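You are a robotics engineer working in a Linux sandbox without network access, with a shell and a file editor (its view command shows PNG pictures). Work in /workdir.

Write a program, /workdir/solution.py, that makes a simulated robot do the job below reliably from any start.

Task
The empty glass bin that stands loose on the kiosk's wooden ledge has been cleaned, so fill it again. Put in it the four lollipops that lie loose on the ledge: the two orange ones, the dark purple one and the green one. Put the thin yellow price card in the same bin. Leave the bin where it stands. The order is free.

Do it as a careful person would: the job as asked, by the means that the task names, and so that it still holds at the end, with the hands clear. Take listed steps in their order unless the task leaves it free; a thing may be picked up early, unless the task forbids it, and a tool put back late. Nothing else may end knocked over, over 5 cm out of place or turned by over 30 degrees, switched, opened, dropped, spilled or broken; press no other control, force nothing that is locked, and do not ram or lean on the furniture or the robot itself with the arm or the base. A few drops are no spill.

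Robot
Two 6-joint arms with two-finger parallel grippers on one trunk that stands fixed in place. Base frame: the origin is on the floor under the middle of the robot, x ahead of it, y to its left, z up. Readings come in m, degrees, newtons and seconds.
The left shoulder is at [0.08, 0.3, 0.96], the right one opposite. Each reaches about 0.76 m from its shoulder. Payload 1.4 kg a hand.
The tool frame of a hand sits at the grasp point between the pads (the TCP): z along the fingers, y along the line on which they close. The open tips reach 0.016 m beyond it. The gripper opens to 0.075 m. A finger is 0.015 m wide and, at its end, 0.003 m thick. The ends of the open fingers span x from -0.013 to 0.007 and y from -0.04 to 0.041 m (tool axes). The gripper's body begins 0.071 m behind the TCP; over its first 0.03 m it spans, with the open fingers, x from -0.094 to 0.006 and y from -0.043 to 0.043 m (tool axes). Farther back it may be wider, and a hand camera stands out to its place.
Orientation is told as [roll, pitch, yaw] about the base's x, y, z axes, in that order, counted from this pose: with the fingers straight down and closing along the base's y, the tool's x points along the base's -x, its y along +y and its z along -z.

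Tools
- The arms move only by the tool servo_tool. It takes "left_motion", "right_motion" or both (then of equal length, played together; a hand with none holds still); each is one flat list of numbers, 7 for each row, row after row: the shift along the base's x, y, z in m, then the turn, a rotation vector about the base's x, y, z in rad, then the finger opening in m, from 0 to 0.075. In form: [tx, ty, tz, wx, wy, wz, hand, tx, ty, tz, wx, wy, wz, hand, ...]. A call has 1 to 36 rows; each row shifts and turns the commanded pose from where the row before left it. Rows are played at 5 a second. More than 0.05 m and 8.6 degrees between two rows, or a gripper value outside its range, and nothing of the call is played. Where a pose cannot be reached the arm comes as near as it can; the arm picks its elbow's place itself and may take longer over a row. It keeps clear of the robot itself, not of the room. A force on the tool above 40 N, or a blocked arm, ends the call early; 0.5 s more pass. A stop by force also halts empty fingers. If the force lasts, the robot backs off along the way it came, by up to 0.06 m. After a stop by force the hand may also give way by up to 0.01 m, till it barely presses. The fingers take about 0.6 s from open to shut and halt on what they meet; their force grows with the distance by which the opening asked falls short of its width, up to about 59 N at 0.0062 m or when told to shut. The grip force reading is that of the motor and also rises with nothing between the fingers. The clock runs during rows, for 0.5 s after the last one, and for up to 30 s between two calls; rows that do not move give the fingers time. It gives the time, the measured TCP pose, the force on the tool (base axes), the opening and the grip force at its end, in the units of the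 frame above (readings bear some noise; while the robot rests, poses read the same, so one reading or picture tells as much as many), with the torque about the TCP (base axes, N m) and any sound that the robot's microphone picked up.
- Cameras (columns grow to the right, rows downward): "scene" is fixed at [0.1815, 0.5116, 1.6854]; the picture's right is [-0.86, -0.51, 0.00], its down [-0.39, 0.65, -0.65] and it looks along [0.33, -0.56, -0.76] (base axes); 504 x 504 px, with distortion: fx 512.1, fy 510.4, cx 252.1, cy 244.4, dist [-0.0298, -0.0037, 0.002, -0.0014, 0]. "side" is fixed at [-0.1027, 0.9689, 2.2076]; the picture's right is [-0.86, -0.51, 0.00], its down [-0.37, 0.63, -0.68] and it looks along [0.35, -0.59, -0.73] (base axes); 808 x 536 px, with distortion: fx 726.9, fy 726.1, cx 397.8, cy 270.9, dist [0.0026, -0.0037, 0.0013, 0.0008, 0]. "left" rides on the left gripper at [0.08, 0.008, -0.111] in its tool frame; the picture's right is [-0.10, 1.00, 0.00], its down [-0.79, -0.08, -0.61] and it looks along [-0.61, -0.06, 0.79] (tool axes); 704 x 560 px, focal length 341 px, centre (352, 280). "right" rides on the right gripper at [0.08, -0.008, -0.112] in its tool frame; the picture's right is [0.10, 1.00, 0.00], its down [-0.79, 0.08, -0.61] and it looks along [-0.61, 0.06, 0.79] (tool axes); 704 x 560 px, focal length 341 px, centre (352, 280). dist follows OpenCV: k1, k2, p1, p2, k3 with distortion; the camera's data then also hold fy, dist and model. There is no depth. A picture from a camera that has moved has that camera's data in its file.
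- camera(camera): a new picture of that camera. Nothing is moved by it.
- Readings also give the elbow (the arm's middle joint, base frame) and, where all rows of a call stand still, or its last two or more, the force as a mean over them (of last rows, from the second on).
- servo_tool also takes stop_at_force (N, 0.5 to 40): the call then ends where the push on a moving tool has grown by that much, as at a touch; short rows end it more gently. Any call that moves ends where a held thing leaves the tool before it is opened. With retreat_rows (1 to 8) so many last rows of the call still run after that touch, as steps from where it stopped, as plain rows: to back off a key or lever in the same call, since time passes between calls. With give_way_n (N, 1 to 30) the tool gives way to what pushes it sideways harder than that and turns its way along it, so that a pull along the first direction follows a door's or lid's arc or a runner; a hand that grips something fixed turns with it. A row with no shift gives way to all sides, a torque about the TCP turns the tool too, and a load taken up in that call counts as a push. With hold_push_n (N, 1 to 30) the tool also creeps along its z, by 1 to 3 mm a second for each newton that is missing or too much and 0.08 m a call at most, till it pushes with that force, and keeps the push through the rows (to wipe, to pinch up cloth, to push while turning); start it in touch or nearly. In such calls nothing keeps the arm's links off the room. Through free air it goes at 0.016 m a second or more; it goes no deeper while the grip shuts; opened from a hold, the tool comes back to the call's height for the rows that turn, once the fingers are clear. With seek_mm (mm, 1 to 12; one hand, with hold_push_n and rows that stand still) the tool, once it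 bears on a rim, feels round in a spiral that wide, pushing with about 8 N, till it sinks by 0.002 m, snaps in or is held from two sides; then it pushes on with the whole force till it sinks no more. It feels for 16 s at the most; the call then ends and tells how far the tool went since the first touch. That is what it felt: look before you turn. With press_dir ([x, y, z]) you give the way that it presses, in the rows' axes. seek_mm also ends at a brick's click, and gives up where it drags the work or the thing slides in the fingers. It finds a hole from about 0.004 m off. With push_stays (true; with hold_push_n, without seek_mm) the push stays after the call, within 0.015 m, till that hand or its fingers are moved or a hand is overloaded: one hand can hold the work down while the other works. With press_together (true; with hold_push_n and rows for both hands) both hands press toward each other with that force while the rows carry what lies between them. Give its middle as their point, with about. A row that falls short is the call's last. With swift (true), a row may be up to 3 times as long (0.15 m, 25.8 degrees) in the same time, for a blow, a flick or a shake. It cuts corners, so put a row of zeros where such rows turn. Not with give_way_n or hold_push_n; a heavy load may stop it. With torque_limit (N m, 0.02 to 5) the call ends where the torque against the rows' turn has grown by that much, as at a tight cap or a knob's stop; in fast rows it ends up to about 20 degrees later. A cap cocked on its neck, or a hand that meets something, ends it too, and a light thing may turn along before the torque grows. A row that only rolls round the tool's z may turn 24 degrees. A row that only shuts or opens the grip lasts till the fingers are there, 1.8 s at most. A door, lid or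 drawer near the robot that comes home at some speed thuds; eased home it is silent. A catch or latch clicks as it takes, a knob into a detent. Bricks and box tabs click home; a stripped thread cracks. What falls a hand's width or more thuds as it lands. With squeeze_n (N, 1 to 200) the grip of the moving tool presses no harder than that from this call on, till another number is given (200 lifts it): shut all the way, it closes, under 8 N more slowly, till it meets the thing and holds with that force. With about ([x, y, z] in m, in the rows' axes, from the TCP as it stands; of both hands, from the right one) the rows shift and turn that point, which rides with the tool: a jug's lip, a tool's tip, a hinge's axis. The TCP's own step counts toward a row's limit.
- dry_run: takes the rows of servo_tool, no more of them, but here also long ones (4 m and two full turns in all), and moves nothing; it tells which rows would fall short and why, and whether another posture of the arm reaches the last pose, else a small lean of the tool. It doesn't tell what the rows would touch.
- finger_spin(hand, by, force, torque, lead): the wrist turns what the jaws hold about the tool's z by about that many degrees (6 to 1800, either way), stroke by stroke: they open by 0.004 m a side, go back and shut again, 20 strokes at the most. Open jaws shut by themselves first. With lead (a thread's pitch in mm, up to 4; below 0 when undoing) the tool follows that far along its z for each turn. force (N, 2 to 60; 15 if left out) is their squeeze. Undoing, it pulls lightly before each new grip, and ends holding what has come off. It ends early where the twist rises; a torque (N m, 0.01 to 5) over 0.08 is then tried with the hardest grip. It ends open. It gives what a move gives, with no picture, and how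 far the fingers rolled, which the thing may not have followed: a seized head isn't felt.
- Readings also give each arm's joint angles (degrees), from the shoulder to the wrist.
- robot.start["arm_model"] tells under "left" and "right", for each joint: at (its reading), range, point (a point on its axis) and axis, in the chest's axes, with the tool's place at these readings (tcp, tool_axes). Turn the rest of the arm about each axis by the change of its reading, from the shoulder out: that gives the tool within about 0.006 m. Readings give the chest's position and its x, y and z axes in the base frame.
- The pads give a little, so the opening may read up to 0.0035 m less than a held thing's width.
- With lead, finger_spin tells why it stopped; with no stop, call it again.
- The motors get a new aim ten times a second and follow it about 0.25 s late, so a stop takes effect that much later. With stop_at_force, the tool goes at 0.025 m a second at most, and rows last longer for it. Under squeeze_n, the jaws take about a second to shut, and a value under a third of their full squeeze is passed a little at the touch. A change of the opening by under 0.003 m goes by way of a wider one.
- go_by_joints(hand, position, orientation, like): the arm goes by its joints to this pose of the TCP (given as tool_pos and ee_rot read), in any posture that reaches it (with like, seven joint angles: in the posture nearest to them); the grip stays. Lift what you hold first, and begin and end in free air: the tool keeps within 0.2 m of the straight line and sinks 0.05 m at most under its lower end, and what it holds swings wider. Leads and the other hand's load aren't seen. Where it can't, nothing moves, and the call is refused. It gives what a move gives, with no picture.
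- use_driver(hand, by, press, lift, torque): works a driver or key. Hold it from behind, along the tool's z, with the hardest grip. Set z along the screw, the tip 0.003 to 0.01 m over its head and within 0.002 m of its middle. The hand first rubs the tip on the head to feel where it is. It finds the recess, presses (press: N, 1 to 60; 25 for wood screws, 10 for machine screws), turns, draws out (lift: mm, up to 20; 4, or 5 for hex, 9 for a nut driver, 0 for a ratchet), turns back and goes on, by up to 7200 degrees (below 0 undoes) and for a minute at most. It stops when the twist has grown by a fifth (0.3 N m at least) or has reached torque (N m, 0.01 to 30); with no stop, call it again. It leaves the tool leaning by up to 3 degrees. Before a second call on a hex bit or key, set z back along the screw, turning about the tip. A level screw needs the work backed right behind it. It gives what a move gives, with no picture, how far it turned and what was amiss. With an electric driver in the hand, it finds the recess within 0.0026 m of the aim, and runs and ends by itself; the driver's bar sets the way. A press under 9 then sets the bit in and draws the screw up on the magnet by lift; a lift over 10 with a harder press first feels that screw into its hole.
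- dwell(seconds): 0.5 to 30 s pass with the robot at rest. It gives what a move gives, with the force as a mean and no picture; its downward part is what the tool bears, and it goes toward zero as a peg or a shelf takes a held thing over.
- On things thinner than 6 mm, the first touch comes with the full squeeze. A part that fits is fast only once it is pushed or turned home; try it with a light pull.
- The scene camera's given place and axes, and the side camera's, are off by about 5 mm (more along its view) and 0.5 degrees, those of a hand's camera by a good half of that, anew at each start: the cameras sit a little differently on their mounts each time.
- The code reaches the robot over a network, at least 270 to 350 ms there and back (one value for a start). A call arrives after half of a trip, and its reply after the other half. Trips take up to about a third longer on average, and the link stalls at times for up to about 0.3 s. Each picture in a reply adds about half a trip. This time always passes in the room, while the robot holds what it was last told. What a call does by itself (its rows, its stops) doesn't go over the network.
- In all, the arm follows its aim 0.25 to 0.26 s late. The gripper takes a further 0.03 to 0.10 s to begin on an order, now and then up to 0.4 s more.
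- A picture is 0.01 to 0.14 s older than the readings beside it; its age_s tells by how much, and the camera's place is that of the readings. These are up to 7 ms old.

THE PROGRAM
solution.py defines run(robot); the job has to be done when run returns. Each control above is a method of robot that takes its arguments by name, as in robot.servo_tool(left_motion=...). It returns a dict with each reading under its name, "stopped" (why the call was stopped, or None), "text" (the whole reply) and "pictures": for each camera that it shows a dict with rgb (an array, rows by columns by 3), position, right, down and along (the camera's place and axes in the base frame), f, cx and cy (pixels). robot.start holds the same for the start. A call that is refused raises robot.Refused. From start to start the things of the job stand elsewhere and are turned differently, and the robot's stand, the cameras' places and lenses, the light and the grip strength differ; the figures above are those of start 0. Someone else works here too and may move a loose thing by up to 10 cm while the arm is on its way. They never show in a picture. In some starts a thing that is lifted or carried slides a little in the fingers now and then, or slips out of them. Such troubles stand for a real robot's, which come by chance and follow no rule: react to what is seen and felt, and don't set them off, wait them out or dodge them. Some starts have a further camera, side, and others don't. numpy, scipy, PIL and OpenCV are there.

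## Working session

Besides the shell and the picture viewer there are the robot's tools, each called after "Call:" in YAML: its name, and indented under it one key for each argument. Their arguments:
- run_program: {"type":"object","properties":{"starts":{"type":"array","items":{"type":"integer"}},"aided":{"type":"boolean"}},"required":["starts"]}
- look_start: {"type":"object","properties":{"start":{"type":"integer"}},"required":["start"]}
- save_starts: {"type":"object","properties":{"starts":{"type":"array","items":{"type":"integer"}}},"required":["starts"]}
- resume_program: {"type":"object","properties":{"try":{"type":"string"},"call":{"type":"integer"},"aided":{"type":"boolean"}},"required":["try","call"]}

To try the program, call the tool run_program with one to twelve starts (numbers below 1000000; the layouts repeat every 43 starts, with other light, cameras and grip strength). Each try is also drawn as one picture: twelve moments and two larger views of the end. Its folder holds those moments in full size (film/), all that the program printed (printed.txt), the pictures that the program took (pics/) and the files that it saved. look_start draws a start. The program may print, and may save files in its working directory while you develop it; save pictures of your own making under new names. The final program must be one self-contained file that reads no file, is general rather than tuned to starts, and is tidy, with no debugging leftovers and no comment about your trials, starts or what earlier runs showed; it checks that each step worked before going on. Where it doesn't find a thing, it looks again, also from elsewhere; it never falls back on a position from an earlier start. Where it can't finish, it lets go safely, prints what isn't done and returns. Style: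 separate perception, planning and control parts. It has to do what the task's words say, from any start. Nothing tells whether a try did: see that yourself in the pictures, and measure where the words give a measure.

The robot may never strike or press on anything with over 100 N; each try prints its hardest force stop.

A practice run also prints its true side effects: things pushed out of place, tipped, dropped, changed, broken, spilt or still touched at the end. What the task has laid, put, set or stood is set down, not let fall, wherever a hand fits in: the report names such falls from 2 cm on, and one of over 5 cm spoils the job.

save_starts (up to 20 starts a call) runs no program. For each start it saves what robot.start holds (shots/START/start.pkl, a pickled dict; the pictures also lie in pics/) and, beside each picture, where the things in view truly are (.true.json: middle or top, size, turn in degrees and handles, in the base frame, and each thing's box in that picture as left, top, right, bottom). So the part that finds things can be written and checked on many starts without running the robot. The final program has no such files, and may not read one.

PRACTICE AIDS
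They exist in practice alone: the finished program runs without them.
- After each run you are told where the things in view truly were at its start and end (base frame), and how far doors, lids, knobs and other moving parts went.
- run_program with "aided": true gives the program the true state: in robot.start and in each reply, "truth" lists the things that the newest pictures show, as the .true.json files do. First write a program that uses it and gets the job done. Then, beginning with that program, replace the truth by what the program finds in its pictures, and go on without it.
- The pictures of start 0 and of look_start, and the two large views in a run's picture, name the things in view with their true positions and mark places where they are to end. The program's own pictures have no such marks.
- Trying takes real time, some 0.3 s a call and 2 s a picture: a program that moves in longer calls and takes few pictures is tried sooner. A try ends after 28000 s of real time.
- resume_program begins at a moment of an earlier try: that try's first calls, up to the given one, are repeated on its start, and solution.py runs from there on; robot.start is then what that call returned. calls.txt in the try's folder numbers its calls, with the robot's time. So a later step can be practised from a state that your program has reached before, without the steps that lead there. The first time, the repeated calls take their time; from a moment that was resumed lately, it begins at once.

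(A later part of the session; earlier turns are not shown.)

```bash
cd /workdir; cat src/d_plan.py
```

```text
# ======================================================================================
# Planning
# ======================================================================================

TRAVEL_HEIGHT = LEDGE_TOP + 0.095
BALL_GRIP = np.array([-0.001, 0.0, 0.005])
BALL_RELEASE = 0.036
CARD_RELEASE = 0.022
CARD_PINCH_OPENING = 0.03
CARD_BALANCE = 0.015
CARD_DRAG_TILT = 38.0
GREATEST_FALL = 0.046
RIM_FROM_ABOVE = BIN_HEIGHT - 0.005
HOPELESS = 150.0
NOTHING = np.zeros((0, 3))
STAGES = np.array([0.0, 0.15, 0.35, 0.65, 1.0])
LINE_OF_SIGHT = unit(np.array([-0.2, 0.0, 1.0]))


def box_points(*ranges):
    return grid(*[np.linspace(low, high, 3) for low, high in ranges])


FINGER_EDGES = np.vstack([np.linspace(FINGER[a], FINGER[b], count)
                          for a, b, count in [(0, 4, 12), (2, 5, 12), (1, 7, 10), (3, 8, 14), (5, 8, 8)]])
BODY_POINTS = np.vstack([box_points((-0.094, 0.007), (-0.045, 0.045), (-0.101, -0.071))] + [
    0.04 * heading(np.arange(6) * np.pi / 3) + [-0.044, 0.0, z] for z in (-0.13, -0.19)])
CAMERA_POINTS = np.vstack([box_points((0.075, 0.101), (-0.013, 0.013), (-0.135, -0.110)),
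                           grid(np.linspace(0.01, 0.07, 7), [-0.007, 0.007], [-0.116])])
LOLLIPOP_POINTS = np.vstack([HEAD_RADIUS * unit(grid(*[[-1.0, 0.0, 1.0]] * 3)),
                             np.outer(np.linspace(0.02, STICK_LENGTH + 0.002, 8), STICK_AXIS)])
CARD_POINTS = grid(*np.outer(CARD_SIZE, np.linspace(-0.5, 0.5, 9)), [0.0])


def both_fingers(opening):
    """Points (..., n, 3) that outline the fingers in the tool frame, for openings (...)."""
    points = FINGER_EDGES + np.multiply.outer(opening, [[0.0, 0.5, 0.0]])
    return np.concatenate([points, points * [1.0, -1.0, 1.0]], -2)


def joined(*point_sets):
    """Several sets of points (..., n, 3) as one, in single precision for speed."""
    batch = np.broadcast_shapes(*[points.shape[:-2] for points in point_sets])
    return np.concatenate([np.broadcast_to(points, batch + points.shape[-2:]) for points in point_sets], -2, dtype="f")


def corner_distance(first, second):
    """The distance from a corner, given how far a point lies beyond each of its two faces."""
    return np.sqrt(np.maximum(first, 0) ** 2 + np.maximum(second, 0) ** 2) + np.minimum(np.maximum(first, second), 0)


def stick_radius(along):
    """A lollipop's thickness along its stick: the wrapper's collar comes first."""
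    return np.where(along < 0.029, 0.005, 0.002)


def stick_from_fingers(pose, frame, narrowest, widest):
    """The least distance of a lollipop's stick from what the fingers sweep between two openings."""
    along = np.linspace(0.017, STICK_LENGTH, 24)
    x, y, z = np.moveaxis(in_frame(pose, place_points(frame, np.outer(along, STICK_AXIS))), -1, 0)
    behind_tip = FINGERTIP[2] - z
    beside = np.maximum(np.maximum(-behind_tip, x - 0.007), -0.68 * (x + 0.005) - 0.74 * behind_tip)
    across = np.maximum(narrowest[..., None] / 2 - np.abs(y), np.abs(y) - widest[..., None] / 2 - 0.003 - behind_tip / 3)
    return (corner_distance(beside, across) - stick_radius(along)).min(-1)


def lollipop_distance(points, lollipops):
    """The least distance of points (..., n, 3) from any of the lollipops."""
    least = np.ones(points.shape[:-2])
    for thing in lollipops:
        x, y, z = np.moveaxis(in_frame(thing.frame @ thing.shape.sloping, points), -1, 0)
        aside = y ** 2 + z ** 2
        head = np.sqrt((x ** 2 + aside).min(-1)) - HEAD_RADIUS
        stick = np.sqrt(((x - np.clip(x, 0.0, STICK_LENGTH)) ** 2 + aside).min(-1)) - 0.003
        least = np.minimum(least, np.minimum(head, stick))
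    return least


class Space:
    """The kiosk and the bin, as what a hand must keep clear of."""

    FITTINGS = np.array([
        [(0.005, 0.30), (-0.40, 0.004), (-0.02, 0.074)],   # the wafer cartons
        [(0.030, 0.40), (-0.40, -0.075), (0.00, 0.600)],   # the right glass tower
        [(0.020, 0.40), (0.660, 1.100), (0.00, 0.600)],    # the left glass tower
        [(0.030, 0.20), (0.510, 0.700), (-0.02, 0.008)],   # keys and papers
        [(0.212, 0.50), (-0.40, 1.100), (-0.10, 0.022)],   # goods behind the ledge
        [(0.214, 0.50), (-0.40, 1.100), (0.116, 0.134)],   # the glass shelf
        [(0.240, 0.50), (-0.40, 1.100), (0.116, 0.600)]])  # goods on the shelf
    FAR = 0.03

    def __init__(self, ledge, bin_):
        self.ledge, self.bin = ledge, bin_
        self.boxes = np.float32(self.FITTINGS + np.array([ledge.front, ledge.right_end, LEDGE_TOP])[:, None])

    def over_ledge(self, points, clutter=0.0):
        """The least distance of points (..., n, 3) from the ledge's board and a layer of clutter on it."""
        return corner_distance(np.abs(points[..., 0] - float(self.ledge.front + LEDGE_DEPTH / 2)) - LEDGE_DEPTH / 2,
                               np.maximum(points[..., 2] - LEDGE_TOP - clutter,
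                                          LEDGE_TOP - LEDGE_THICKNESS - points[..., 2])).min(-1)

    def inside_walls(self, points):
        """How far each point lies inside the bin's walls, seen from above."""
        local = np.abs(in_frame(self.bin.frame, points))
        half_length, half_width = (BIN_OUTER / 2 - BIN_WALL).tolist()
        return np.minimum(half_length - local[..., 0], half_width - local[..., 1])

    def inside(self, things):
        return [thing for thing in things if self.inside_walls(thing.position[None])[0] > 0]

    def outside(self, things):
        return [thing for thing in things if self.inside_walls(thing.position[None])[0] <= 0]

    def room(self, points, rim=BIN_HEIGHT):
        """The least distance of points (..., n, 3) from the bin's walls and the kiosk's fittings."""
        sideways = np.abs(self.inside_walls(points) + BIN_WALL / 2) - BIN_WALL / 2
        least = np.minimum(corner_distance(sideways, points[..., 2] - LEDGE_TOP - rim).min(-1), self.FAR)
        axes = np.ascontiguousarray(np.moveaxis(points, -1, 0))
        spans = [(values.min() - self.FAR, values.max() + self.FAR) for values in axes]
        for box in self.boxes:
            if all(low < most and high > fewest for (low, high), (fewest, most) in zip(box, spans)):
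                gaps = [np.maximum(low - values, values - high) for values, (low, high) in zip(axes, box)]
                least = np.minimum(least, np.maximum(np.maximum(gaps[0], gaps[1]), gaps[2]).min(-1))
        return least


def margin(values, least, ample):
    """A cost that is 0 from `ample` on, grows to 1 at `least`, and rises steeply below that."""
    short = np.maximum((ample - values) / (ample - least), 0.0)
    return np.where(short > 1, 25 * short - 24, short ** 2)


def shortfall(values, ample):
    """A cost that is 0 from `ample` on and 1 at 0, and goes on growing."""
    return np.maximum(1 - values / ample, 0.0)


def evolve(cost, bounds, rounds=28, brood=300):
    """The values within bounds (n, 2) with the least cost, and that cost."""
    random = np.random.default_rng(0)
    low, high = np.transpose(bounds)
    values = random.uniform(low, high, (6 * brood, len(low)))
    costs = cost(values)
    for spread in np.geomspace(0.22, 0.02, rounds):
        best = np.argsort(costs)[:brood // 6]
        parents = values[random.choice(best, (2, brood))]
        children = np.where(random.random(parents[0].shape) < 0.1, parents[1], parents[0])
        children += spread * (high - low) * random.normal(size=children.shape) * (random.random(children.shape) < 0.5)
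        values = np.vstack([values[best], np.clip(children, low, high)])
        costs = np.concatenate([costs[best], cost(values[len(best):])])
    return values[costs.argmin()], costs.min()


@dataclass
class Approach:
    """A way (steps, ..., 4, 4) between a pose at a thing, which comes first, and one in free air."""
    way: np.ndarray
    opening: np.ndarray
    cost: np.ndarray = 0.0
    fall: np.ndarray = 0.0

    @property
    def pose(self):
        return self.way[0]

    @property
    def clear(self):
        return self.way[-1]


def leaning_up(pose, lean, rise):
    """Shifts (steps, ..., 3) up from a pose, that lean by so much toward the hand's back."""
    back = -unit(pose[..., :3, 2] * [1.0, 1.0, 0.0])
    return np.multiply.outer(STAGES, np.asarray(rise)[..., None] * (UP + np.asarray(lean)[..., None] * back))


def approach_from_above(pose, lean, opening):
    return Approach(shifted(pose, leaning_up(pose, lean, TRAVEL_HEIGHT - pose[..., 2, 3])), opening, 0.3 * lean)


def holding_at(axes, held, middle):
    """The pose with these axes that brings the middle of a held thing to a point (..., 1, 3)."""
    return make_pose(axes, (middle - held[..., None, :3, 3] @ np.swapaxes(axes, -1, -2))[..., 0, :])


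def lowest(pose, points):
    return place_points(pose, points)[..., 2].min(-1)


class Planner:
    """Chooses poses and ways for one arm."""

    def __init__(self, arm, space):
        self.arm, self.space = arm, space
        self.camera = CAMERA_POINTS + [0.0, 0.009 * SIDE[arm.hand], 0.0]

    def bearing(self, point):
        """The azimuth of a point from the arm's base, in degrees."""
        return np.degrees(np.arctan2(*(point - self.arm.base)[1::-1]))

    def attitudes(self, point):
        """Bounds for azimuth, tilt, roll and lean at a point."""
        return [self.bearing(point) + np.array([-80.0, 80.0]), (10.0, 75.0), (-60.0, 60.0), (0.0, 1.3)]

    def hand(self, opening, load=NOTHING):
        return joined(both_fingers(opening), BODY_POINTS, self.camera, load)

    def tightness(self, way, points, rim=BIN_HEIGHT):
        """The cost for the joints, the camera and the points, of poses (steps, ..., 4, 4)."""
        return (2 * margin(self.arm.slack(way).min(0), np.radians(3), np.radians(15))
                + 4 * margin(self.space.room(place_points(way, points), rim).min(0), 0.004, 0.016)
                + 2 * margin(self.space.over_ledge(place_points(way, self.camera)).min(0), 0.003, 0.015))

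    def overhang(self, poses, load):
        """The cost of holding a load where it would miss the ledge if it slipped."""
        if not load.size:
            return 0.0
        middle = place_points(poses, load.mean(-2, keepdims=True))
        return 1.5 * shortfall(middle[..., 0, 0] - self.space.ledge.front, 0.025)

    def crowding(self, poses, opening, load):
        """The cost of poses (..., 4, 4) that should be well away from everything."""
        points = place_points(poses, self.hand(opening, load))
        room = np.minimum(self.space.room(points), self.space.over_ledge(points, 2 * HEAD_RADIUS))
        return margin(room, 0.008, 0.022) + self.overhang(poses, load)

    def route(self, start, goal, opening, load):
        """Poses through which the hand gets from one pose in free air to another."""
        first, last = self.arm.joints_for(np.array([start, goal]))
        limits = self.arm.limits + np.radians([3.0, -3.0])

        def corners(values):
            """Two bends, each given as a share of the way and a shift."""
            bends = np.moveaxis(values.reshape(-1, 2, 4), 1, 0)
            poses = shifted(self.arm.true_pose(first + bends[..., :1] * (last - first)), bends[..., 1:])
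            return np.array(np.broadcast_arrays(first, *np.clip(self.arm.joints_for(poses), *limits.T), last))

        def cost(values):
            bends = corners(values)
            poses = self.arm.true_pose(np.concatenate(np.linspace(bends[:-1], bends[1:], 11, axis=1)))
            steps = np.linalg.norm(np.diff(place_points(poses, self.camera[:1])[..., 0, :], axis=0), axis=-1)
            steps = np.maximum(steps, np.linalg.norm(np.diff(poses[..., :3, 3], axis=0), axis=-1))
            costs = self.crowding(poses, opening, load)
            return costs.max(0) + (steps * (4 + 10 * (costs[1:] + costs[:-1]))).sum(0)

        direct = self.crowding(self.arm.true_pose(np.linspace(first, last, 40)), opening, load)
        if direct.max() <= max(direct[0], direct[-1], 0.2):
            return goal
        shifts = [(-0.18, 0.05), (-0.08, 0.08), (-0.02, 0.08)]
        best = evolve(cost, [(0.0, 0.5), *shifts, (0.5, 1.0), *shifts], rounds=10, brood=48)[0]
        return self.arm.true_pose(corners(best)[1:, 0])

    def viewpoint(self, target, rolls, load):
        """A pose in free air from which the hand's camera looks down on a point, as steeply as it can."""
        def looking(values):
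            azimuth, tilt, roll, distance = values.T
            axes = attitude(azimuth, tilt, roll)
            sight = axes @ LINE_OF_SIGHT
            pose = make_pose(axes, target - distance[..., None] * sight - axes @ self.arm.mount[:3, 3])
            height = lowest(pose, self.hand(WIDE_OPEN, load)) - LEDGE_TOP - BIN_HEIGHT
            return pose, (0.4 * margin(self.arm.slack(pose), np.radians(3), np.radians(15)) + margin(height, 0.01, 0.025)
                          + self.crowding(pose, WIDE_OPEN, load) + 3 * sight[..., 2] + 8 * distance)

        bounds = [self.bearing(target) + np.array([-40.0, 40.0]), (5.0, 85.0), rolls, (0.19, 0.36)]
        return looking(evolve(lambda values: looking(values)[1], bounds, rounds=10, brood=100)[0])[0]

    def take_ball(self, values, lollipop, others):
        """Taking a lollipop by its head, for rows of (azimuth, tilt, roll, lean, opening)."""
        azimuth, tilt, roll, lean, opening = values.T
        axes = attitude(azimuth, tilt, roll)
        pose = make_pose(axes, lollipop.position - axes @ BALL_GRIP)
        lift = np.maximum(LEDGE_TOP + 0.0015 - lowest(pose, both_fingers(opening)), 0.0)
        take = approach_from_above(shifted(pose, lift[..., None] * UP), lean, opening)
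        descent = stick_from_fingers(take.way[:3], lollipop.frame, opening, opening).min(0)
        closing = stick_from_fingers(take.pose, lollipop.frame, np.asarray(2 * HEAD_RADIUS), opening)
        neighbours = lollipop_distance(place_points(take.way[:3], self.hand(opening)), others).min(0)
        take.cost = (take.cost + self.tightness(take.way, self.hand(opening)) + tilt / 60
                     + self.overhang(take.clear, BALL_GRIP[None]) + 3 * margin(-lift, -0.005, 0.0)
                     + 3 * margin(descent, 0.001, 0.006) + 5 * margin(closing, -0.004, 0.003)
                     + 1.5 * margin(opening, 0.037, 0.052) + 1.5 * shortfall(neighbours, 0.004))
        return take

    def put_ball(self, values, held, filled):
        """Laying a held lollipop in the bin, for rows of (azimuth, tilt, roll, lean, x, y, gap below it)."""
        azimuth, tilt, roll, lean, x, y, gap = values.T
        head = place_points(self.space.bin.frame, np.stack([x, y, BIN_FLOOR + HEAD_RADIUS + gap], -1)[..., None, :])
        put = approach_from_above(holding_at(attitude(azimuth, tilt, roll), held, head), lean, BALL_RELEASE)
        load = place_points(held, LOLLIPOP_POINTS)
        laid = place_points(put.pose, load)
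        low = joined(laid, place_points(put.pose, both_fingers(BALL_RELEASE)))
        put.fall = np.maximum(gap, gap + 0.4 * (laid[..., -1, 2] - head[..., 0, 2]) + 0.005)
        landing = head - np.asarray(gap)[..., None, None] * UP
        put.cost = (put.cost + self.tightness(put.way, self.hand(BALL_RELEASE, load), RIM_FROM_ABOVE)
                    + self.overhang(put.clear, load) + margin(self.space.inside_walls(laid).min(-1), 0.002, 0.010)
                    + 2 * shortfall(self.space.inside_walls(laid[..., -1, :][..., None, :])[..., 0], 0.022)
                    + margin(low[..., 2].min(-1) - LEDGE_TOP - BIN_FLOOR, 0.001, 0.005)
                    + 4 * margin(GREATEST_FALL - put.fall, 0.004, GREATEST_FALL) + 250 * put.fall
                    + shortfall(lollipop_distance(low, filled), 0.005)
                    + 2 * shortfall(lollipop_distance(landing, filled), HEAD_RADIUS))
        return put

    def bin_bounds(self):
        free = BIN_OUTER / 2 - BIN_WALL - HEAD_RADIUS
        return self.attitudes(self.space.bin.position) + [(-free[0], free[0]), (-free[1], free[1]), (0.0, 0.04)]

    def lollipop_to_bin(self, lollipop, others, filled):
        """The best approaches for taking a lollipop and for laying it in the bin."""
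        def both(values):
            take = self.take_ball(values[..., :5], lollipop, others)
            return take, self.put_ball(values[..., 5:], np.linalg.inv(take.pose) @ lollipop.frame, filled)

        bounds = self.attitudes(lollipop.position) + [(0.038, 0.052)] + self.bin_bounds()
        return both(evolve(lambda values: sum(step.cost for step in both(values)), bounds)[0])

    def lollipop_into_bin(self, held, filled):
        """The best approach for laying a held lollipop in the bin."""
        return self.put_ball(evolve(lambda values: self.put_ball(values, held, filled).cost, self.bin_bounds())[0], held, filled)

    def press_on_card(self, values, card):
        """Sliding the card to the edge, for rows of (azimuth, tilt, lean, x and y on the card, shift along y).

        Only steep fingertips take the card along, and they must stay over the ledge.
        """
        azimuth, tilt, lean, x, y, aside = values.T
        axes, front = attitude(azimuth, tilt), self.space.ledge.front
        spot = place_points(card.frame, np.stack([x, y, np.zeros_like(x)], -1)[..., None, :])[..., 0, :]
        pose = make_pose(axes, spot - axes @ [FINGERTIP[0], 0.0, FINGERTIP[2]])
        pose = shifted(pose, (card.position[2] - lowest(pose, both_fingers(0.0)))[..., None] * UP)
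        wanted = card.position[0] - front - CARD_BALANCE
        pull = np.clip(spot[..., 0] - front - 0.014, 0.0, wanted)
        slide = np.multiply.outer(STAGES, np.stack([-pull, aside, np.zeros_like(x)], -1))
        down, up = (approach_from_above(at, lean, 0.0) for at in (pose, shifted(pose, slide[-1])))
        swept = place_points(shifted(card.frame, slide[1:]), CARD_POINTS)
        down.cost = (down.cost + self.tightness(np.concatenate([down.way, shifted(pose, slide), up.way]), self.hand(0.0))
                     + 3 * margin(self.space.room(swept).min(0), -0.002, 0.025) + 15 * np.abs(aside)
                     + 3 * margin(-tilt, -CARD_DRAG_TILT, 12 - CARD_DRAG_TILT)
                     + 8 * (1 - pull / wanted) + margin(spot[..., 0] - pull - front, 0.014, 0.03) + 10 * np.hypot(x, y))
        return down, up

    def card_to_edge(self, card):
        """The best approaches for the start and the end of the card's slide."""
        azimuths, tilts, _, leans = self.attitudes(card.position)
        bounds = [azimuths, tilts, leans, *np.outer(CARD_SIZE / 2 - 0.012, [-1, 1]), (-0.12, 0.12)]
        return self.press_on_card(evolve(lambda values: self.press_on_card(values, card)[0].cost, bounds, 20, 150)[0], card)

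    def take_card(self, values, card, roll):
        """Pinching the card where it juts out, for rows of (azimuth, x and y of the fingertips)."""
        azimuth, x, y = values.T
        axes = attitude(azimuth, 90.0, roll)
        tips = np.stack([x, y, np.full_like(x, card.position[2] + 0.002)], -1)
        pose = make_pose(axes, tips - FINGERTIP[2] * axes[..., 2])
        take = Approach(shifted(pose, np.multiply.outer(STAGES, -0.055 * axes[..., 2])), CARD_PINCH_OPENING)
        pad = np.abs(in_frame(card.frame, place_points(pose, grid([-0.005, 0.006], [0.0], [0.014, 0.004]))))
        inset = (CARD_SIZE / 2 - pad[..., :2]).min(-1).mean(-1)
        raised = shifted(take.way[::4], (TRAVEL_HEIGHT - LEDGE_TOP) * UP)
        take.cost = (self.tightness(np.concatenate([take.way[::2], raised]), self.hand(take.opening))
                     + 3 * margin(self.space.over_ledge(place_points(pose, self.hand(take.opening))), 0.002, 0.006)
                     + 6 * margin(inset, 0.002, 0.016))
        return take

    def put_card(self, values, held, filled, roll):
        """Laying the held card in the bin, for rows of (azimuth, tilt, lean, x, y, z, extra roll, tilt above)."""
        azimuth, tilt, lean, x, y, z, extra_roll, extra_tilt = values.T
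        middle = place_points(self.space.bin.frame, np.stack([x, y, z], -1)[..., None, :])
        axes = attitude(azimuth, tilt + np.multiply.outer(STAGES, extra_tilt), roll + extra_roll)
        poses = make_pose(axes, holding_at(axes[0], held, middle)[..., :3, 3])
        load = place_points(held, CARD_POINTS)
        rise = LEDGE_TOP + BIN_HEIGHT + 0.015 - lowest(poses[-1], self.hand(0.0, load))
        put = Approach(shifted(poses, leaning_up(poses[0], lean, rise)), CARD_RELEASE, fall=z - 0.02)
        laid = place_points(put.pose, load)
        low = joined(laid, place_points(put.pose, both_fingers(CARD_RELEASE)))
        put.cost = (self.tightness(put.way, self.hand(CARD_RELEASE, load)) + self.overhang(put.clear, load) + 0.3 * lean
                    + 3 * margin(self.space.inside_walls(laid).min(-1), 0.002, 0.018)
                    + margin(laid[..., 2].min(-1) - LEDGE_TOP - BIN_FLOOR, 0.0, 0.004)
                    + shortfall(lollipop_distance(low, filled), 0.003) + 6 * margin(-z, -0.062, -0.025))
        return put

    def card_put_bounds(self):
        return [self.attitudes(self.space.bin.position)[0], (20.0, 80.0), (0.0, 1.3),
                (-0.04, 0.04), (-0.03, 0.03), (0.02, 0.065), (-30.0, 30.0), (0.0, 40.0)]

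    def card_into_bin(self, held, filled, roll):
        """The best approach for laying the held card in the bin."""
        best = evolve(lambda values: self.put_card(values, held, filled, roll).cost, self.card_put_bounds())[0]
        return self.put_card(best, held, filled, roll)

    def card_to_bin(self, card, filled):
        """The best approaches for pinching the card and for laying it in the bin."""
        def both(values, roll):
            take = self.take_card(values[..., :3], card, roll)
            return take, self.put_card(values[..., 3:], np.linalg.inv(take.pose) @ card.frame, filled, roll)

        bounds = [(-50.0, 50.0), self.space.ledge.front + np.array([-0.02, 0.0]),
                  card.position[1] + np.array([-0.05, 0.05])] + self.card_put_bounds()
        plans = [both(evolve(lambda values: sum(step.cost for step in both(values, roll)), bounds)[0], roll)
                 for roll in (-90.0, 90.0)]
        return min(plans, key=lambda plan: sum(step.cost for step in plan))
```

```bash
cd /workdir; cat src/e_control.py; cat dev/rec.py
```

```text
# ======================================================================================
# Control
# ======================================================================================

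class Trouble(Exception):
    """A step didn't work out."""


def joint_path(arm, corners, stride):
    """Joint angles along straight pieces between the corners, at most `stride` of tool travel apart."""
    fine = np.vstack([corners[:1]] + [np.linspace(a, b, 21)[1:] for a, b in zip(corners, corners[1:])])
    poses = arm.pose(fine)
    shift = np.linalg.norm(np.diff(poses[:, :3, 3], axis=0), axis=1)
    spin = Rotation.from_matrix(poses[1:, :3, :3] @ np.swapaxes(poses[:-1, :3, :3], 1, 2)).magnitude()
    progress = np.concatenate([[0.0], np.cumsum(np.maximum(shift / stride, spin / min(0.12, 6 * stride)) + 1e-9)])
    marks = np.linspace(0.0, progress[-1], int(np.ceil(progress[-1])) + 1)
    return np.stack([np.interp(marks, progress, column) for column in fine.T], 1)


class Hand:
    """Moves one hand to true poses, works its fingers and takes its pictures."""

    FRICTION = np.radians([0.19, 0.55, 0.38, 0.27, 0.28, 0.28])
    LONGEST_ROW = np.array([0.048, np.radians(8.4)])
    PRESSING = {"hold_push_n": 3.0, "press_dir": [0.0, 0.0, -1.0]}

    def __init__(self, robot, name):
        self.robot, self.name, self.reply = robot, name, robot.start
        self.arm = Arm(robot.start, name)
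        self.asked_opening = WIDE_OPEN
        self.lag = np.zeros(6)
        self.load, self.load_width = NOTHING, 0.0
        self.way_out = None

    @property
    def pose(self):
        return self.arm.true_pose(self.arm.read(self.reply))

    @property
    def opening(self):
        return self.reply[f"{self.name}_opening"]

    @property
    def holding(self):
        return self.load.size > 0

    def look(self):
        return View(self.robot.camera(camera=self.name)["pictures"][self.name], self.arm, self.opening)

    def play(self, steps, **options):
        """Sends steps (n, 6) of the commanded pose to the arm."""
        steps = np.asarray(steps)
        parts = 1 + (np.linalg.norm(np.reshape(steps, (-1, 2, 3)), axis=2) / self.LONGEST_ROW).max(1).astype(int)
        rows = np.column_stack([steps / parts[:, None], np.full(len(steps), self.asked_opening)]).repeat(parts, 0)
        for first in range(0, len(rows), 36):
            motion = {f"{self.name}_motion": rows[first:first + 36].ravel().tolist()}
            try:
                self.reply = self.robot.servo_tool(**motion, **options)
            except self.robot.Refused as refusal:
                raise Trouble(f"a move was refused ({refusal})") from refusal
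            if self.holding and self.opening < self.load_width / 2:
                self.load = NOTHING
                raise Trouble("what the hand held has slipped out")
            if self.reply["stopped"]:
                raise Trouble(f"a move was stopped ({self.reply['stopped']})")

    def move(self, poses, stride=0.025):
        """Goes through true poses, straight in the joints, with the command ahead by the joints' friction."""
        poses = np.reshape(poses, (-1, 4, 4))
        path = joint_path(self.arm, np.vstack([self.arm.read(self.reply), self.arm.joints_for(poses)]), stride)
        leads = [self.lag]
        for change in np.diff(path, axis=0):
            leads.append(np.clip(leads[-1] + 6 * change, -self.FRICTION, self.FRICTION))
        aims, self.lag = self.arm.pose(path + leads), np.zeros(6)
        self.play([step_between(a, b) for a, b in zip(aims, aims[1:])])
        behind = path[-1] - self.arm.read(self.reply)
        self.lag = np.clip(leads[-1] + 0.5 * behind, -2 * self.FRICTION, 2 * self.FRICTION)
        if self.distance(poses[-1]) > 0.03:
            raise Trouble("the hand fell short of where it was sent")

    def distance(self, pose):
        return np.linalg.norm(pose[..., :3, 3] - self.pose[:3, 3], axis=-1)

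    def settle(self, pose, within, tries):
        """Takes out what is left of the way to a pose; stops pushing where something is in the way."""
        pushed, gap = np.zeros(6), np.inf
        for _ in range(tries):
            if self.distance(pose) <= within:
                return
            self.move(pose, stride=0.006)
            pushed += step_between(self.pose, pose)
            if self.distance(pose) > max(0.005, 0.8 * gap):
                self.play([-pushed])
                return
            gap = self.distance(pose)

    def enter(self, way):
        """Follows a way from its end in free air to its first pose."""
        self.way_out = way
        self.settle(way[-1], within=0.004, tries=1)
        self.move(way[-2:0:-1], stride=0.012)
        self.settle(way[0], within=0.0018, tries=4)

    def withdraw(self):
        """Gets back into free air, if the hand isn't there."""
        if self.way_out is not None:
            passed = min(self.distance(self.way_out).argmin() + 1, len(self.way_out) - 1)
            self.move(self.way_out[passed:], stride=0.012)
            self.way_out = None

    def grip(self, squeeze):
        """Shuts the fingers and gives the width of what is between them."""
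        self.asked_opening = 0.0
        self.play(np.zeros((6, 6)), squeeze_n=squeeze)
        return self.opening

    def release(self, opening):
        self.load, self.asked_opening = NOTHING, float(max(opening, self.opening + 0.007))
        self.play(np.zeros((5, 6)))

    def drag(self, goal):
        """Presses lightly on what is under the fingertips and draws it toward the robot, to below a pose.

        The wrist gives way under the pull, so each stroke also turns it back.
        """
        aim = self.pose
        try:
            self.play(np.zeros((8, 6)), **self.PRESSING)
            for _ in range(30):
                step = step_between(self.pose, goal) * [1, 1, 0, 1, 1, 1]
                if step[0] > -0.002 or np.linalg.norm((aim - self.pose)[:2, 3]) > 0.05:
                    break
                step[:3] *= min(1.0, 0.012 / np.linalg.norm(step[:3]))
                aim = nudged(aim, step)
                self.play(np.tile(step / 7, (7, 1)), **self.PRESSING)
        finally:
            self.ease_off(step_between(aim, self.pose) * [1, 1, 0, 1, 1, 1])

    def ease_off(self, slack):
        """Ends a press: takes the pull off together with the push, so that nothing springs, and rises."""
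        low, rise = self.pose[2, 3], np.array([0.0, 0.0, 0.004, 0.0, 0.0, 0.0])
        self.play(np.tile(slack / 6 + rise, (6, 1)))
        for _ in range(6):
            if self.pose[2, 3] < low + 0.012:
                self.play(np.tile(rise, (4, 1)))
        self.lag = np.zeros(6)


import pickle, time, traceback
np.set_printoptions(linewidth=200, suppress=True, precision=3)
LOGF=open('dbg.txt','w')
def dbg(*a): print(*a,file=LOGF,flush=True)
def att(p):
    z=p[:3,2]; az=np.degrees(np.arctan2(z[1],z[0])); t=np.degrees(np.arccos(-z[2])); R=attitude(az,t).T@p[:3,:3]
    return '%d/%d/%d'%(round(az),round(t),round(np.degrees(np.arctan2(R[1,0],R[0,0]))))
class Rec:
    """development recorder"""
    def __init__(s,robot): s.r=robot; s.start=robot.start; s.Refused=robot.Refused; s.log=[]; s.notes=[]; s.pics=0
    def __getattr__(s,name):
        def call(**kw):
            r=getattr(s.r,name)(**kw)
            c=dict(r); c['pictures']={k:{a:b for a,b in p.items() if a!='rgb'} for k,p in r.get('pictures',{}).items()}
            s.pics+=len(c['pictures'])
            if r.get('stopped'): dbg('  STOPPED',len(s.log)+1,r['stopped'])
            s.log.append((name,kw,c)); return r
        return call
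    def save(s):
        st=dict(s.start); st['pictures']={k:{a:b for a,b in p.items() if a!='rgb'} for k,p in st['pictures'].items()}
        pickle.dump((st,s.log,s.notes),open('rec.pkl','wb'))
def spy(owner,name,tell,before=None):
    f=owner[name] if isinstance(owner,dict) else getattr(owner,name)
    def g(*a,**k):
        if before: before(*a,**k)
        r=f(*a,**k); tell(r,*a,**k); return r
    if isinstance(owner,dict): owner[name]=g
    else: setattr(owner,name,g)
def tr(r):
    """truth of the things of the job"""
    out=[]
    for t in r.get('truth',[]):
        n=t['name']; c=t.get('centre',t.get('top'))
        if n=='price card' or ('lollipop' in n and abs(c[1])<0.36 and c[2]<1.15): out.append('%s(%d %d %d %d)'%(n[0],*np.round(np.array(c)*1e3),t.get('yaw',0)))
    return ' '.join(out)
def run(robot):
    r=Rec(robot); G=globals(); depth=[0]
    at=lambda: '[c%d p%d]'%(len(r.log),r.pics)
    _print=print
    def loud(*a,**k):
        _print(*a,**k)
        if 'file' not in k: dbg(at(),'PRINT',*a)
    G['print']=loud
    def f0(*a,**k): depth[0]+=1; f0.all=[]
    def f1(res,shape,views,*a,**k):
        depth[0]-=1; rest=[t.certainty for t in f0.all if not any(shape.overlap(t,o) for o in res)]
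        (len(a)<2 or shape is BIN) and dbg(at(),'find',shape.name+('-in' if len(a)>1 else ''),len(views),*['%s %.2f;'%(t.place,t.certainty) for t in res],'next %.2f'%max(rest,default=0))
    spy(G,'find',f1,f0)
    spy(G,'refine',lambda t,shape,views,place,*a,**k: f0.all.append(t) if depth[0] else dbg(at(),'refine',shape.name,len(views),t.place,'d',((t.place-place)*[1e3,1e3,1e3,57.3]).round(1),'%.2f'%t.certainty))
    spy(Job,'note_contents',lambda x,j,vs: dbg(at(),'contents',['%.2f'%t.certainty for t in j.filled],j.lollipops_in,j.card_in))
    spy(Calibration,'solve',lambda s,*a: dbg(at(),'calib %.2f'%s))
    def lev(l,arms,views,b):
        dbg(at(),l); r.notes.append(('cal',{h:(a.errors,a.levelling) for h,a in arms.items()},(l.front,l.right_end),[v.wobble for v in views]))
    spy(G,'measure_ledge',lev)
    def en(res,hand,way):
        e=step_between(way[0],hand.pose); dbg(at(),'entered',(e[:3]*1e3).round(1),np.degrees(e[3:]).round(1),'F',hand.reply[hand.name+'_contact_force'],'lows',[round(1e3*(n[4][2,3]-n[3][2,3])) for n in r.notes[en.k:] if n[0]=='move'])
    def en0(*a): en.k=len(r.notes)
    spy(Hand,'enter',en,en0)
    spy(Hand,'grip',lambda w,hand,*a,**k: dbg(at(),'grip',hand.name,w,hand.reply[hand.name+'_grip_force']))
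    spy(Hand,'release',lambda w,hand,*a,**k: dbg(at(),'release',hand.name,hand.opening))
    spy(Hand,'play',lambda w,hand,steps,**k: 'hold_push_n' in k and dbg(at(),'rub',(np.sum(steps,0)*np.r_[[1e3]*3,[57.3]*3]).round(0),(hand.pose[:3,3]*1e3).round(1),att(hand.pose),hand.reply[hand.name+'_contact_force']))
    spy(Hand,'ease_off',lambda w,hand,sl: dbg(at(),'ease_off',(sl*np.r_[[1e3]*3,[57.3]*3]).round(0),(hand.pose[:3,3]*1e3).round(1),att(hand.pose)))
    two=lambda tag: lambda p,P,t,*a: dbg(at(),tag,P.arm.hand,t.place,att(p[0].pose),'%.1f'%p[0].cost,'o%.3f'%p[0].opening,att(p[1].pose),'%.1f'%p[1].cost,p[0].pose[:3,3],p[1].pose[:3,3])
    spy(Planner,'lollipop_to_bin',two('PLAN')); spy(Planner,'card_to_edge',two('DRAG')); spy(Planner,'card_to_bin',two('CARD'))
    def put(p,P,held,*a):
        dbg(at(),'PUT',att(p.pose),'%.1f'%p.cost,(p.pose@held)[:3,3]); r.notes.append(('put',len(r.log),p.way,held))
    spy(Planner,'lollipop_into_bin',put); spy(Planner,'card_into_bin',put)
    def ro(res,P,start,goal,opening,load):
        q=joint_path(P.arm,P.arm.joints_for(np.concatenate([start[None],np.reshape(res,(-1,4,4))])),0.008); pts=place_points(P.arm.true_pose(q),P.hand(opening,load))
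        room=P.space.room(pts); k=room.argmin()
        if room[k]<0.008 and 1<k<len(q)-2: dbg(at(),'tight route %.1f'%(room[k]*1e3),k,len(q),att(start),att(goal))
    spy(Planner,'route',ro)
    spy(Hand,'move',lambda res,hand,poses,*a,**k: r.notes.append(('move',len(r.log),hand.name,np.reshape(poses,(-1,4,4))[-1],hand.pose)))
    if 'more_spies' in G: more_spies(r,at)
    try: main(r)
    finally:
        r.save(); dbg('cpu %.0f'%time.process_time())
```

```bash
cd /workdir; cat src/c_things.py
```

```text
# ======================================================================================
# Perception: the things on the ledge
# ======================================================================================

LEDGE_TOP = 0.93
LEDGE_DEPTH = 0.189
LEDGE_THICKNESS = 0.018
LEDGE_FREE_LENGTH = 0.61
HEAD_RADIUS = 0.0145
STICK_LENGTH = 0.0855
STICK_SLOPE = 0.145
STICK_AXIS = turn(1, STICK_SLOPE)[:, 0]
BIN_OUTER = np.array([0.160, 0.120])
BIN_WALL = 0.005
BIN_HEIGHT = 0.065
BIN_FLOOR = 0.004
CARD_SIZE = np.array([0.100, 0.070])
GRIPPER_PATCH = np.s_[440:540, 260:440]
BIN_AREA = np.array([[0.42, -0.25], [0.78, 0.25]])


def ramp(values, zero, one):
    return np.clip((values - zero) / (one - zero), 0.0, 1.0)


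def thin_lines(image):
    """What stands out from its surroundings as a thin line."""
    disc = cv2.getStructuringElement(cv2.MORPH_ELLIPSE, (17, 17))
    return cv2.morphologyEx(image, cv2.MORPH_TOPHAT, disc)


def colour_cues(rgb):
    """For each pixel, from 0 to 1, how much it looks like each material."""
    smooth = cv2.GaussianBlur(rgb.astype(np.float32), (0, 0), 0.6)
    grey = np.median(smooth[GRIPPER_PATCH], axis=(0, 1)) + 5
    light = np.log(smooth * (grey.mean() / grey) + 10)
    red, yellow = light[..., 0] - light[..., 1], light[..., 1] - light[..., 2]
    wood = red > min(0.55, np.percentile(red, 95))
    bright = light[..., 1] - np.percentile(light[..., 1][wood], 80)
    detail = np.linalg.norm(cv2.morphologyEx(light, cv2.MORPH_GRADIENT, np.ones((5, 5))), axis=-1)
    green = ramp(red, 0.05, -0.1) * ramp(yellow, 0.1, 0.3) * ramp(bright, 0.0, 0.4)
    warm = ramp(red, -0.1, 0.05) * ramp(yellow - red, 0.5, 0.25) * ramp(bright + np.maximum(red, 0), -0.3, 0.1)
    cues = {
        "wrapper": np.maximum(green, warm),
        "blue": ramp(red + yellow, -0.15, -0.4),
        "print": ramp(detail, 0.15, 0.5),
        "stick": ramp(thin_lines(ramp(yellow - 0.6 * np.maximum(red, 0), -0.2, 0.7)), 0.08, 0.45),
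        "glass": ramp(thin_lines(-red), 0.03, 0.3) * ramp(red, 0.25, 0.0),
        "card": ramp(bright, 0.3, 0.9) * ramp(np.abs(red), 0.5, 0.15) * ramp(yellow, 0.8, 0.5),
    }
    cues["paper"] = ramp(cues["card"], 0.6, 0.9)
    cues = {name: cv2.GaussianBlur(cue.astype(np.float32), (0, 0), 1.0) for name, cue in cues.items()}
    return {**cues, "light": light}


def read_cue(view, cue, points):
    """A cue's values at points (..., 3), and their weights: none where hidden, more where near."""
    pixels, depth = view.project(points)
    return sample(view.cues[cue], pixels), view.sees(pixels) * np.minimum(0.25 / depth, 1.5) ** 2


def read_contrast(view, points, across, full):
    """How much the colour changes from one side of the points to the other, with weights."""
    (one, weights), (other, too) = (read_cue(view, "light", points + side * across) for side in (1, -1))
    return np.minimum(np.linalg.norm(one - other, axis=-1) / full, 1.0), np.minimum(weights, too)


def weighted_mean(readings):
    """The mean over several views' (values, weights) and their last axis; little seen counts less."""
    total = sum((values * weights).mean(-1) for values, weights in readings)
    return total / np.maximum(sum(weights.mean(-1) for _, weights in readings), 0.35)


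def frame_of(places):
    """Poses for places given as (x, y, z, yaw)."""
    return make_pose(turn(2, places[..., 3]), places[..., :3])


def outline(size, height, count=10):
    """Points round a level rectangle, side after side."""
    side_by_side = grid([-0.5, 0.5], (np.arange(count) + 0.5) / count - 0.5)
    flat = np.vstack([side_by_side, side_by_side[:, ::-1]]) * size
    return np.column_stack([flat, np.full(len(flat), height)])


@dataclass
class Shape:
    """How a kind of thing looks: cues expected (weight above 0) or not at points in its own frame."""
    name: str
    height: float
    half_turns: int
    least_certainty: float
    layers: list

    def score(self, views, frames):
        total = 0.0
        for cue, weight, points in self.layers:
            spots = place_points(frames, points)
            total = total + weight * weighted_mean([read_cue(view, cue, spots) for view in views])
        return total

    def certainty(self, views, frame):
        return self.score(views, frame)

    def overlap(self, one, other):
        return np.linalg.norm(one.position - other.position) < 0.06


class CardShape(Shape):
    """A card lying flat: pale within its outline and not outside it."""

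    def __init__(self):
        super().__init__("card", 0.001, 1, 0.65, [
            ("card", side, np.vstack([outline(CARD_SIZE - side * gap, 0.0) for gap in (0.002, 0.007, 0.012)]))
            for side in (1, -1)])

    def certainty(self, views, frame):
        """High only if all sides show, with room for views that disagree by some millimetres."""
        within, without = (place_points(frame, outline(CARD_SIZE + gap, 0.0)).reshape(4, -1, 3) for gap in (-0.014, 0.014))
        sides = [weighted_mean([read_cue(view, "card", band) for view in views]) for band in (within, without)]
        return np.sort(sides[0] - sides[1])[:3].mean()


class LollipopShape(Shape):
    """A lollipop, with its frame in the middle of its head and its stick toward x, sloping down."""

    DISC = np.vstack([radius * heading(np.arange(8) * np.pi / 4) for radius in (0.005, 0.010)])
    RING = heading(np.arange(24) * np.pi / 12)[:, :2]

    def __init__(self, stick_slope):
        self.sloping = make_pose(turn(1, stick_slope), np.zeros(3))
        self.stick = np.outer(np.linspace(0.032, 0.082, 14), self.sloping[:3, 0])
        super().__init__("lollipop", HEAD_RADIUS, 2, 0.42, [
            ("print", 0.4, self.DISC), ("print", -0.3, 0.025 * heading(np.linspace(0.8, 5.5, 14))),
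            ("stick", 0.6, self.stick), ("stick", -0.5, np.vstack([self.stick + [0, y, 0] for y in (-0.01, 0.01)]))])

    def readings(self, views, frames):
        """For each view: the ball's outline, the colours within it, the stick and what lies beside that."""
        middle, stick = frames[..., None, :3, 3], place_points(frames, self.stick)
        for view in views:
            across = unit(np.cross(middle - view.position, UP))
            ring = self.RING @ np.concatenate([across, unit(np.cross(across, middle - view.position))], -2)
            aside = 0.007 * unit(np.cross(stick - view.position, stick - middle))
            yield (read_contrast(view, middle + HEAD_RADIUS * ring, 0.0015 * ring, 0.6),
                   read_cue(view, "wrapper", middle + 0.009 * ring), read_cue(view, "stick", stick),
                   read_cue(view, "stick", np.concatenate([stick + aside, stick - aside], -2)))

    def score(self, views, frames):
        rim, wrapper, stick, beside = map(weighted_mean, zip(*self.readings(views, frames)))
        return rim + 0.3 * wrapper + 0.6 * stick - 0.3 * beside

    def certainty(self, views, frame):
        """High only with an outline all round, a wrapper's colours within it and a stick that stands out."""
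        rims, *others = zip(*self.readings(views, frame))
        wrapper, stick, beside = map(weighted_mean, others)
        arcs = weighted_mean([(values.reshape(6, 4), weights.reshape(6, 4)) for values, weights in rims])
        return np.sqrt(np.sort(arcs)[:3].mean() * max(stick - beside, 0.0) * wrapper)

    def overlap(self, one, other):
        first, second = (place_points(thing.frame, thing.shape.stick)[:, :2] for thing in (one, other))
        shared = np.mean(np.linalg.norm(first[:, None] - second, axis=-1).min(1) < 0.004)
        return shared > 0.4 or np.linalg.norm(one.position - other.position) < 0.024


BIN = Shape("bin", 0.0, 1, 0.38, [
    ("glass", 0.6, outline(BIN_OUTER - BIN_WALL, BIN_HEIGHT - 0.001)),
    ("glass", 0.2, grid(*np.outer(BIN_OUTER - BIN_WALL, [-0.5, 0.5]), np.linspace(0.01, 0.055, 5))),
    ("glass", 0.2, outline(BIN_OUTER - BIN_WALL, 0.002))])
CARD = CardShape()
CARD_IN_BIN = Shape("card", 0.03, 2, 0.72, [
    ("paper", 1.0, grid(np.linspace(-0.04, 0.04, 9), np.linspace(-0.02, 0.02, 5), [0.0]) @ turn(0, 1.0))])
LOLLIPOP = LollipopShape(STICK_SLOPE)
PILED_LOLLIPOPS = [LOLLIPOP, LollipopShape(-0.1), LollipopShape(-0.35)]


@dataclass(eq=False)
class Thing:
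    shape: Shape
    place: np.ndarray
    certainty: float

    @property
    def position(self):
        return self.place[:3]

    @property
    def frame(self):
        return frame_of(self.place)


def climb(score, start, steps):
    """The values near `start` with the best score; a step of 0 holds a value."""
    moves = grid(*[[0.0, -step, step] if step else [0.0] for step in steps])
    best, scale = np.array(start, float), 1.0
    for _ in range(30):
        scores = score(best + scale * moves)
        best = best + scale * moves[scores.argmax()]
        scale = scale if scores.argmax() else scale / 2
        if scale < 0.1:
            break
    return best


def refine(shape, views, place, free_height=False):
    steps = [0.003, 0.003, 0.003 * free_height, 0.05]
    place = climb(lambda places: shape.score(views, frame_of(places)), place, steps)
    return Thing(shape, place, float(shape.certainty(views, frame_of(place))))


def likely_places(shape, views, area, floor, count):
    """The places in an area where a shape's template best fits the views, seen from above."""
    cell, reach = 0.003, 35
    xs, ys = (np.arange(low - reach * cell, high + reach * cell, cell) for low, high in area.T)
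    yaws = np.radians(np.arange(0, 180 * shape.half_turns, 5))
    fits = np.zeros((len(yaws), len(xs), len(ys)), np.float32)
    for cue, weight, points in shape.layers:
        plane = grid(xs, ys, [floor + shape.height + points[:, 2].mean()])[:, None]
        plan = weighted_mean([read_cue(view, cue, plane) for view in views]).reshape(len(xs), len(ys))
        plan = cv2.GaussianBlur(plan.astype(np.float32), (0, 0), 0.6)
        for fit, yaw in zip(fits, yaws):
            kernel = np.zeros((2 * reach + 1,) * 2, np.float32)
            cells = np.rint(points @ turn(2, yaw).T / cell).astype(int) + reach
            np.add.at(kernel, (cells[:, 0], cells[:, 1]), weight / len(points))
            fit += cv2.filter2D(plan, -1, kernel)
    peaks = fits == maximum_filter(fits, (9, 7, 7), mode="wrap")
    cells = np.argwhere(peaks[:, reach:-reach, reach:-reach]) + [0, reach, reach]
    turned, i, j = cells[np.argsort(-fits[tuple(cells.T)])[:4 * count]].T
    places = np.column_stack([xs[i], ys[j], np.full(len(i), floor + shape.height), yaws[turned]])
    nearby = grid(*[[0.0, -0.003, 0.003]] * 2, [0.0], [0.0, -0.05, 0.05])
    scores = shape.score(views, frame_of(places[:, None] + nearby)).max(1)
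    return places[np.argsort(-scores)[:count]]


def distinct(things):
    """The things that are certain enough, the clearest first, and each only once."""
    kept = []
    for thing in sorted(things, key=lambda thing: -thing.certainty):
        if thing.certainty > thing.shape.least_certainty and not any(thing.shape.overlap(thing, other) for other in kept):
            kept.append(thing)
    return kept


def find(shape, views, area, floor=LEDGE_TOP, free_height=False, tries=4):
    """The things of a shape that the views show in an area."""
    return distinct(refine(shape, views, place, free_height) for place in likely_places(shape, views, area, floor, tries))


@dataclass
class Ledge:
    """The ledge's front edge (x) and the side of the carton that ends its free part on the right (y)."""
    front: float
    right_end: float

    @property
    def area(self):
        return np.array([[self.front - 0.01, self.right_end],
                         [self.front + LEDGE_DEPTH + 0.01, self.right_end + LEDGE_FREE_LENGTH]])


def level_on(bin_, views):
    """The small shift and turn after which the bin stands upright on a ledge at LEDGE_TOP."""
    def leaning(values):
        return make_pose(turn(0, values[..., 4]) @ turn(1, values[..., 5]) @ turn(2, values[..., 3]), values[..., :3])

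    best = climb(lambda values: BIN.score(views, leaning(values)), [*bin_.place, 0, 0], [0.001] * 3 + [0.01] * 3)
    return frame_of(np.array([best[0], best[1], LEDGE_TOP, best[3]])) @ np.linalg.inv(leaning(best))


def find_front_edge(views):
    """The x and yaw of the ledge's front, from its three long edges and the plain wood between them."""
    lines = [(0.0, 0.0, 1.0), (0.0, -LEDGE_THICKNESS, 1.0), (LEDGE_DEPTH, 0.0, 1.0),
             (0.0, -LEDGE_THICKNESS / 2, -1.0), (0.008, 0.0, -1.0), (LEDGE_DEPTH - 0.008, 0.0, -1.0)]

    def score(values):
        frames = make_pose(turn(2, values[:, 1]), values[:, :1] * [1.0, 0.0, 0.0] + LEDGE_TOP * UP)
        total = 0.0
        for behind, height, weight in lines:
            points = place_points(frames, grid([behind], np.linspace(-0.24, 0.24, 33), [height]))
            total = total + weight * weighted_mean([read_contrast(
                view, points, 0.0012 * unit(np.cross(points - view.position, [0, 1, 0])), 0.25) for view in views])
        return total

    guesses = grid(np.arange(0.40, 0.62, 0.002), np.radians(np.arange(-3.0, 3.1, 1.0)))
    return climb(score, guesses[score(guesses).argmax()], [0.001, 0.008])


def find_right_end(views, front):
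    """The y of the blue carton's side."""
    ys = np.arange(-0.10, -0.42, -0.002)
    faces = grid(ys, front + np.linspace(0.03, 0.15, 13), LEDGE_TOP + np.linspace(0.015, 0.03, 4))
    faces = faces[:, [1, 0, 2]].reshape(len(ys), -1, 3)
    blue = weighted_mean([read_cue(view, "blue", faces) for view in views])
    return ys[np.argmax(blue > 0.5 * blue.max())]


def square_up(arms, views, change):
    """Moves the frame of the true poses by a small change."""
    for arm in arms.values():
        arm.levelling = change @ arm.levelling
    for view in views:
        view.locate()


def measure_ledge(arms, views, bin_):
    """Squares the true poses with the ledge and measures it."""
    square_up(arms, views, level_on(bin_, views))
    front, yaw = find_front_edge(views)
    square_up(arms, views, frame_of(np.array([front, 0, 0, 0])) @ np.linalg.inv(frame_of(np.array([front, 0, 0, yaw]))))
    return Ledge(front, find_right_end(views, front))
```

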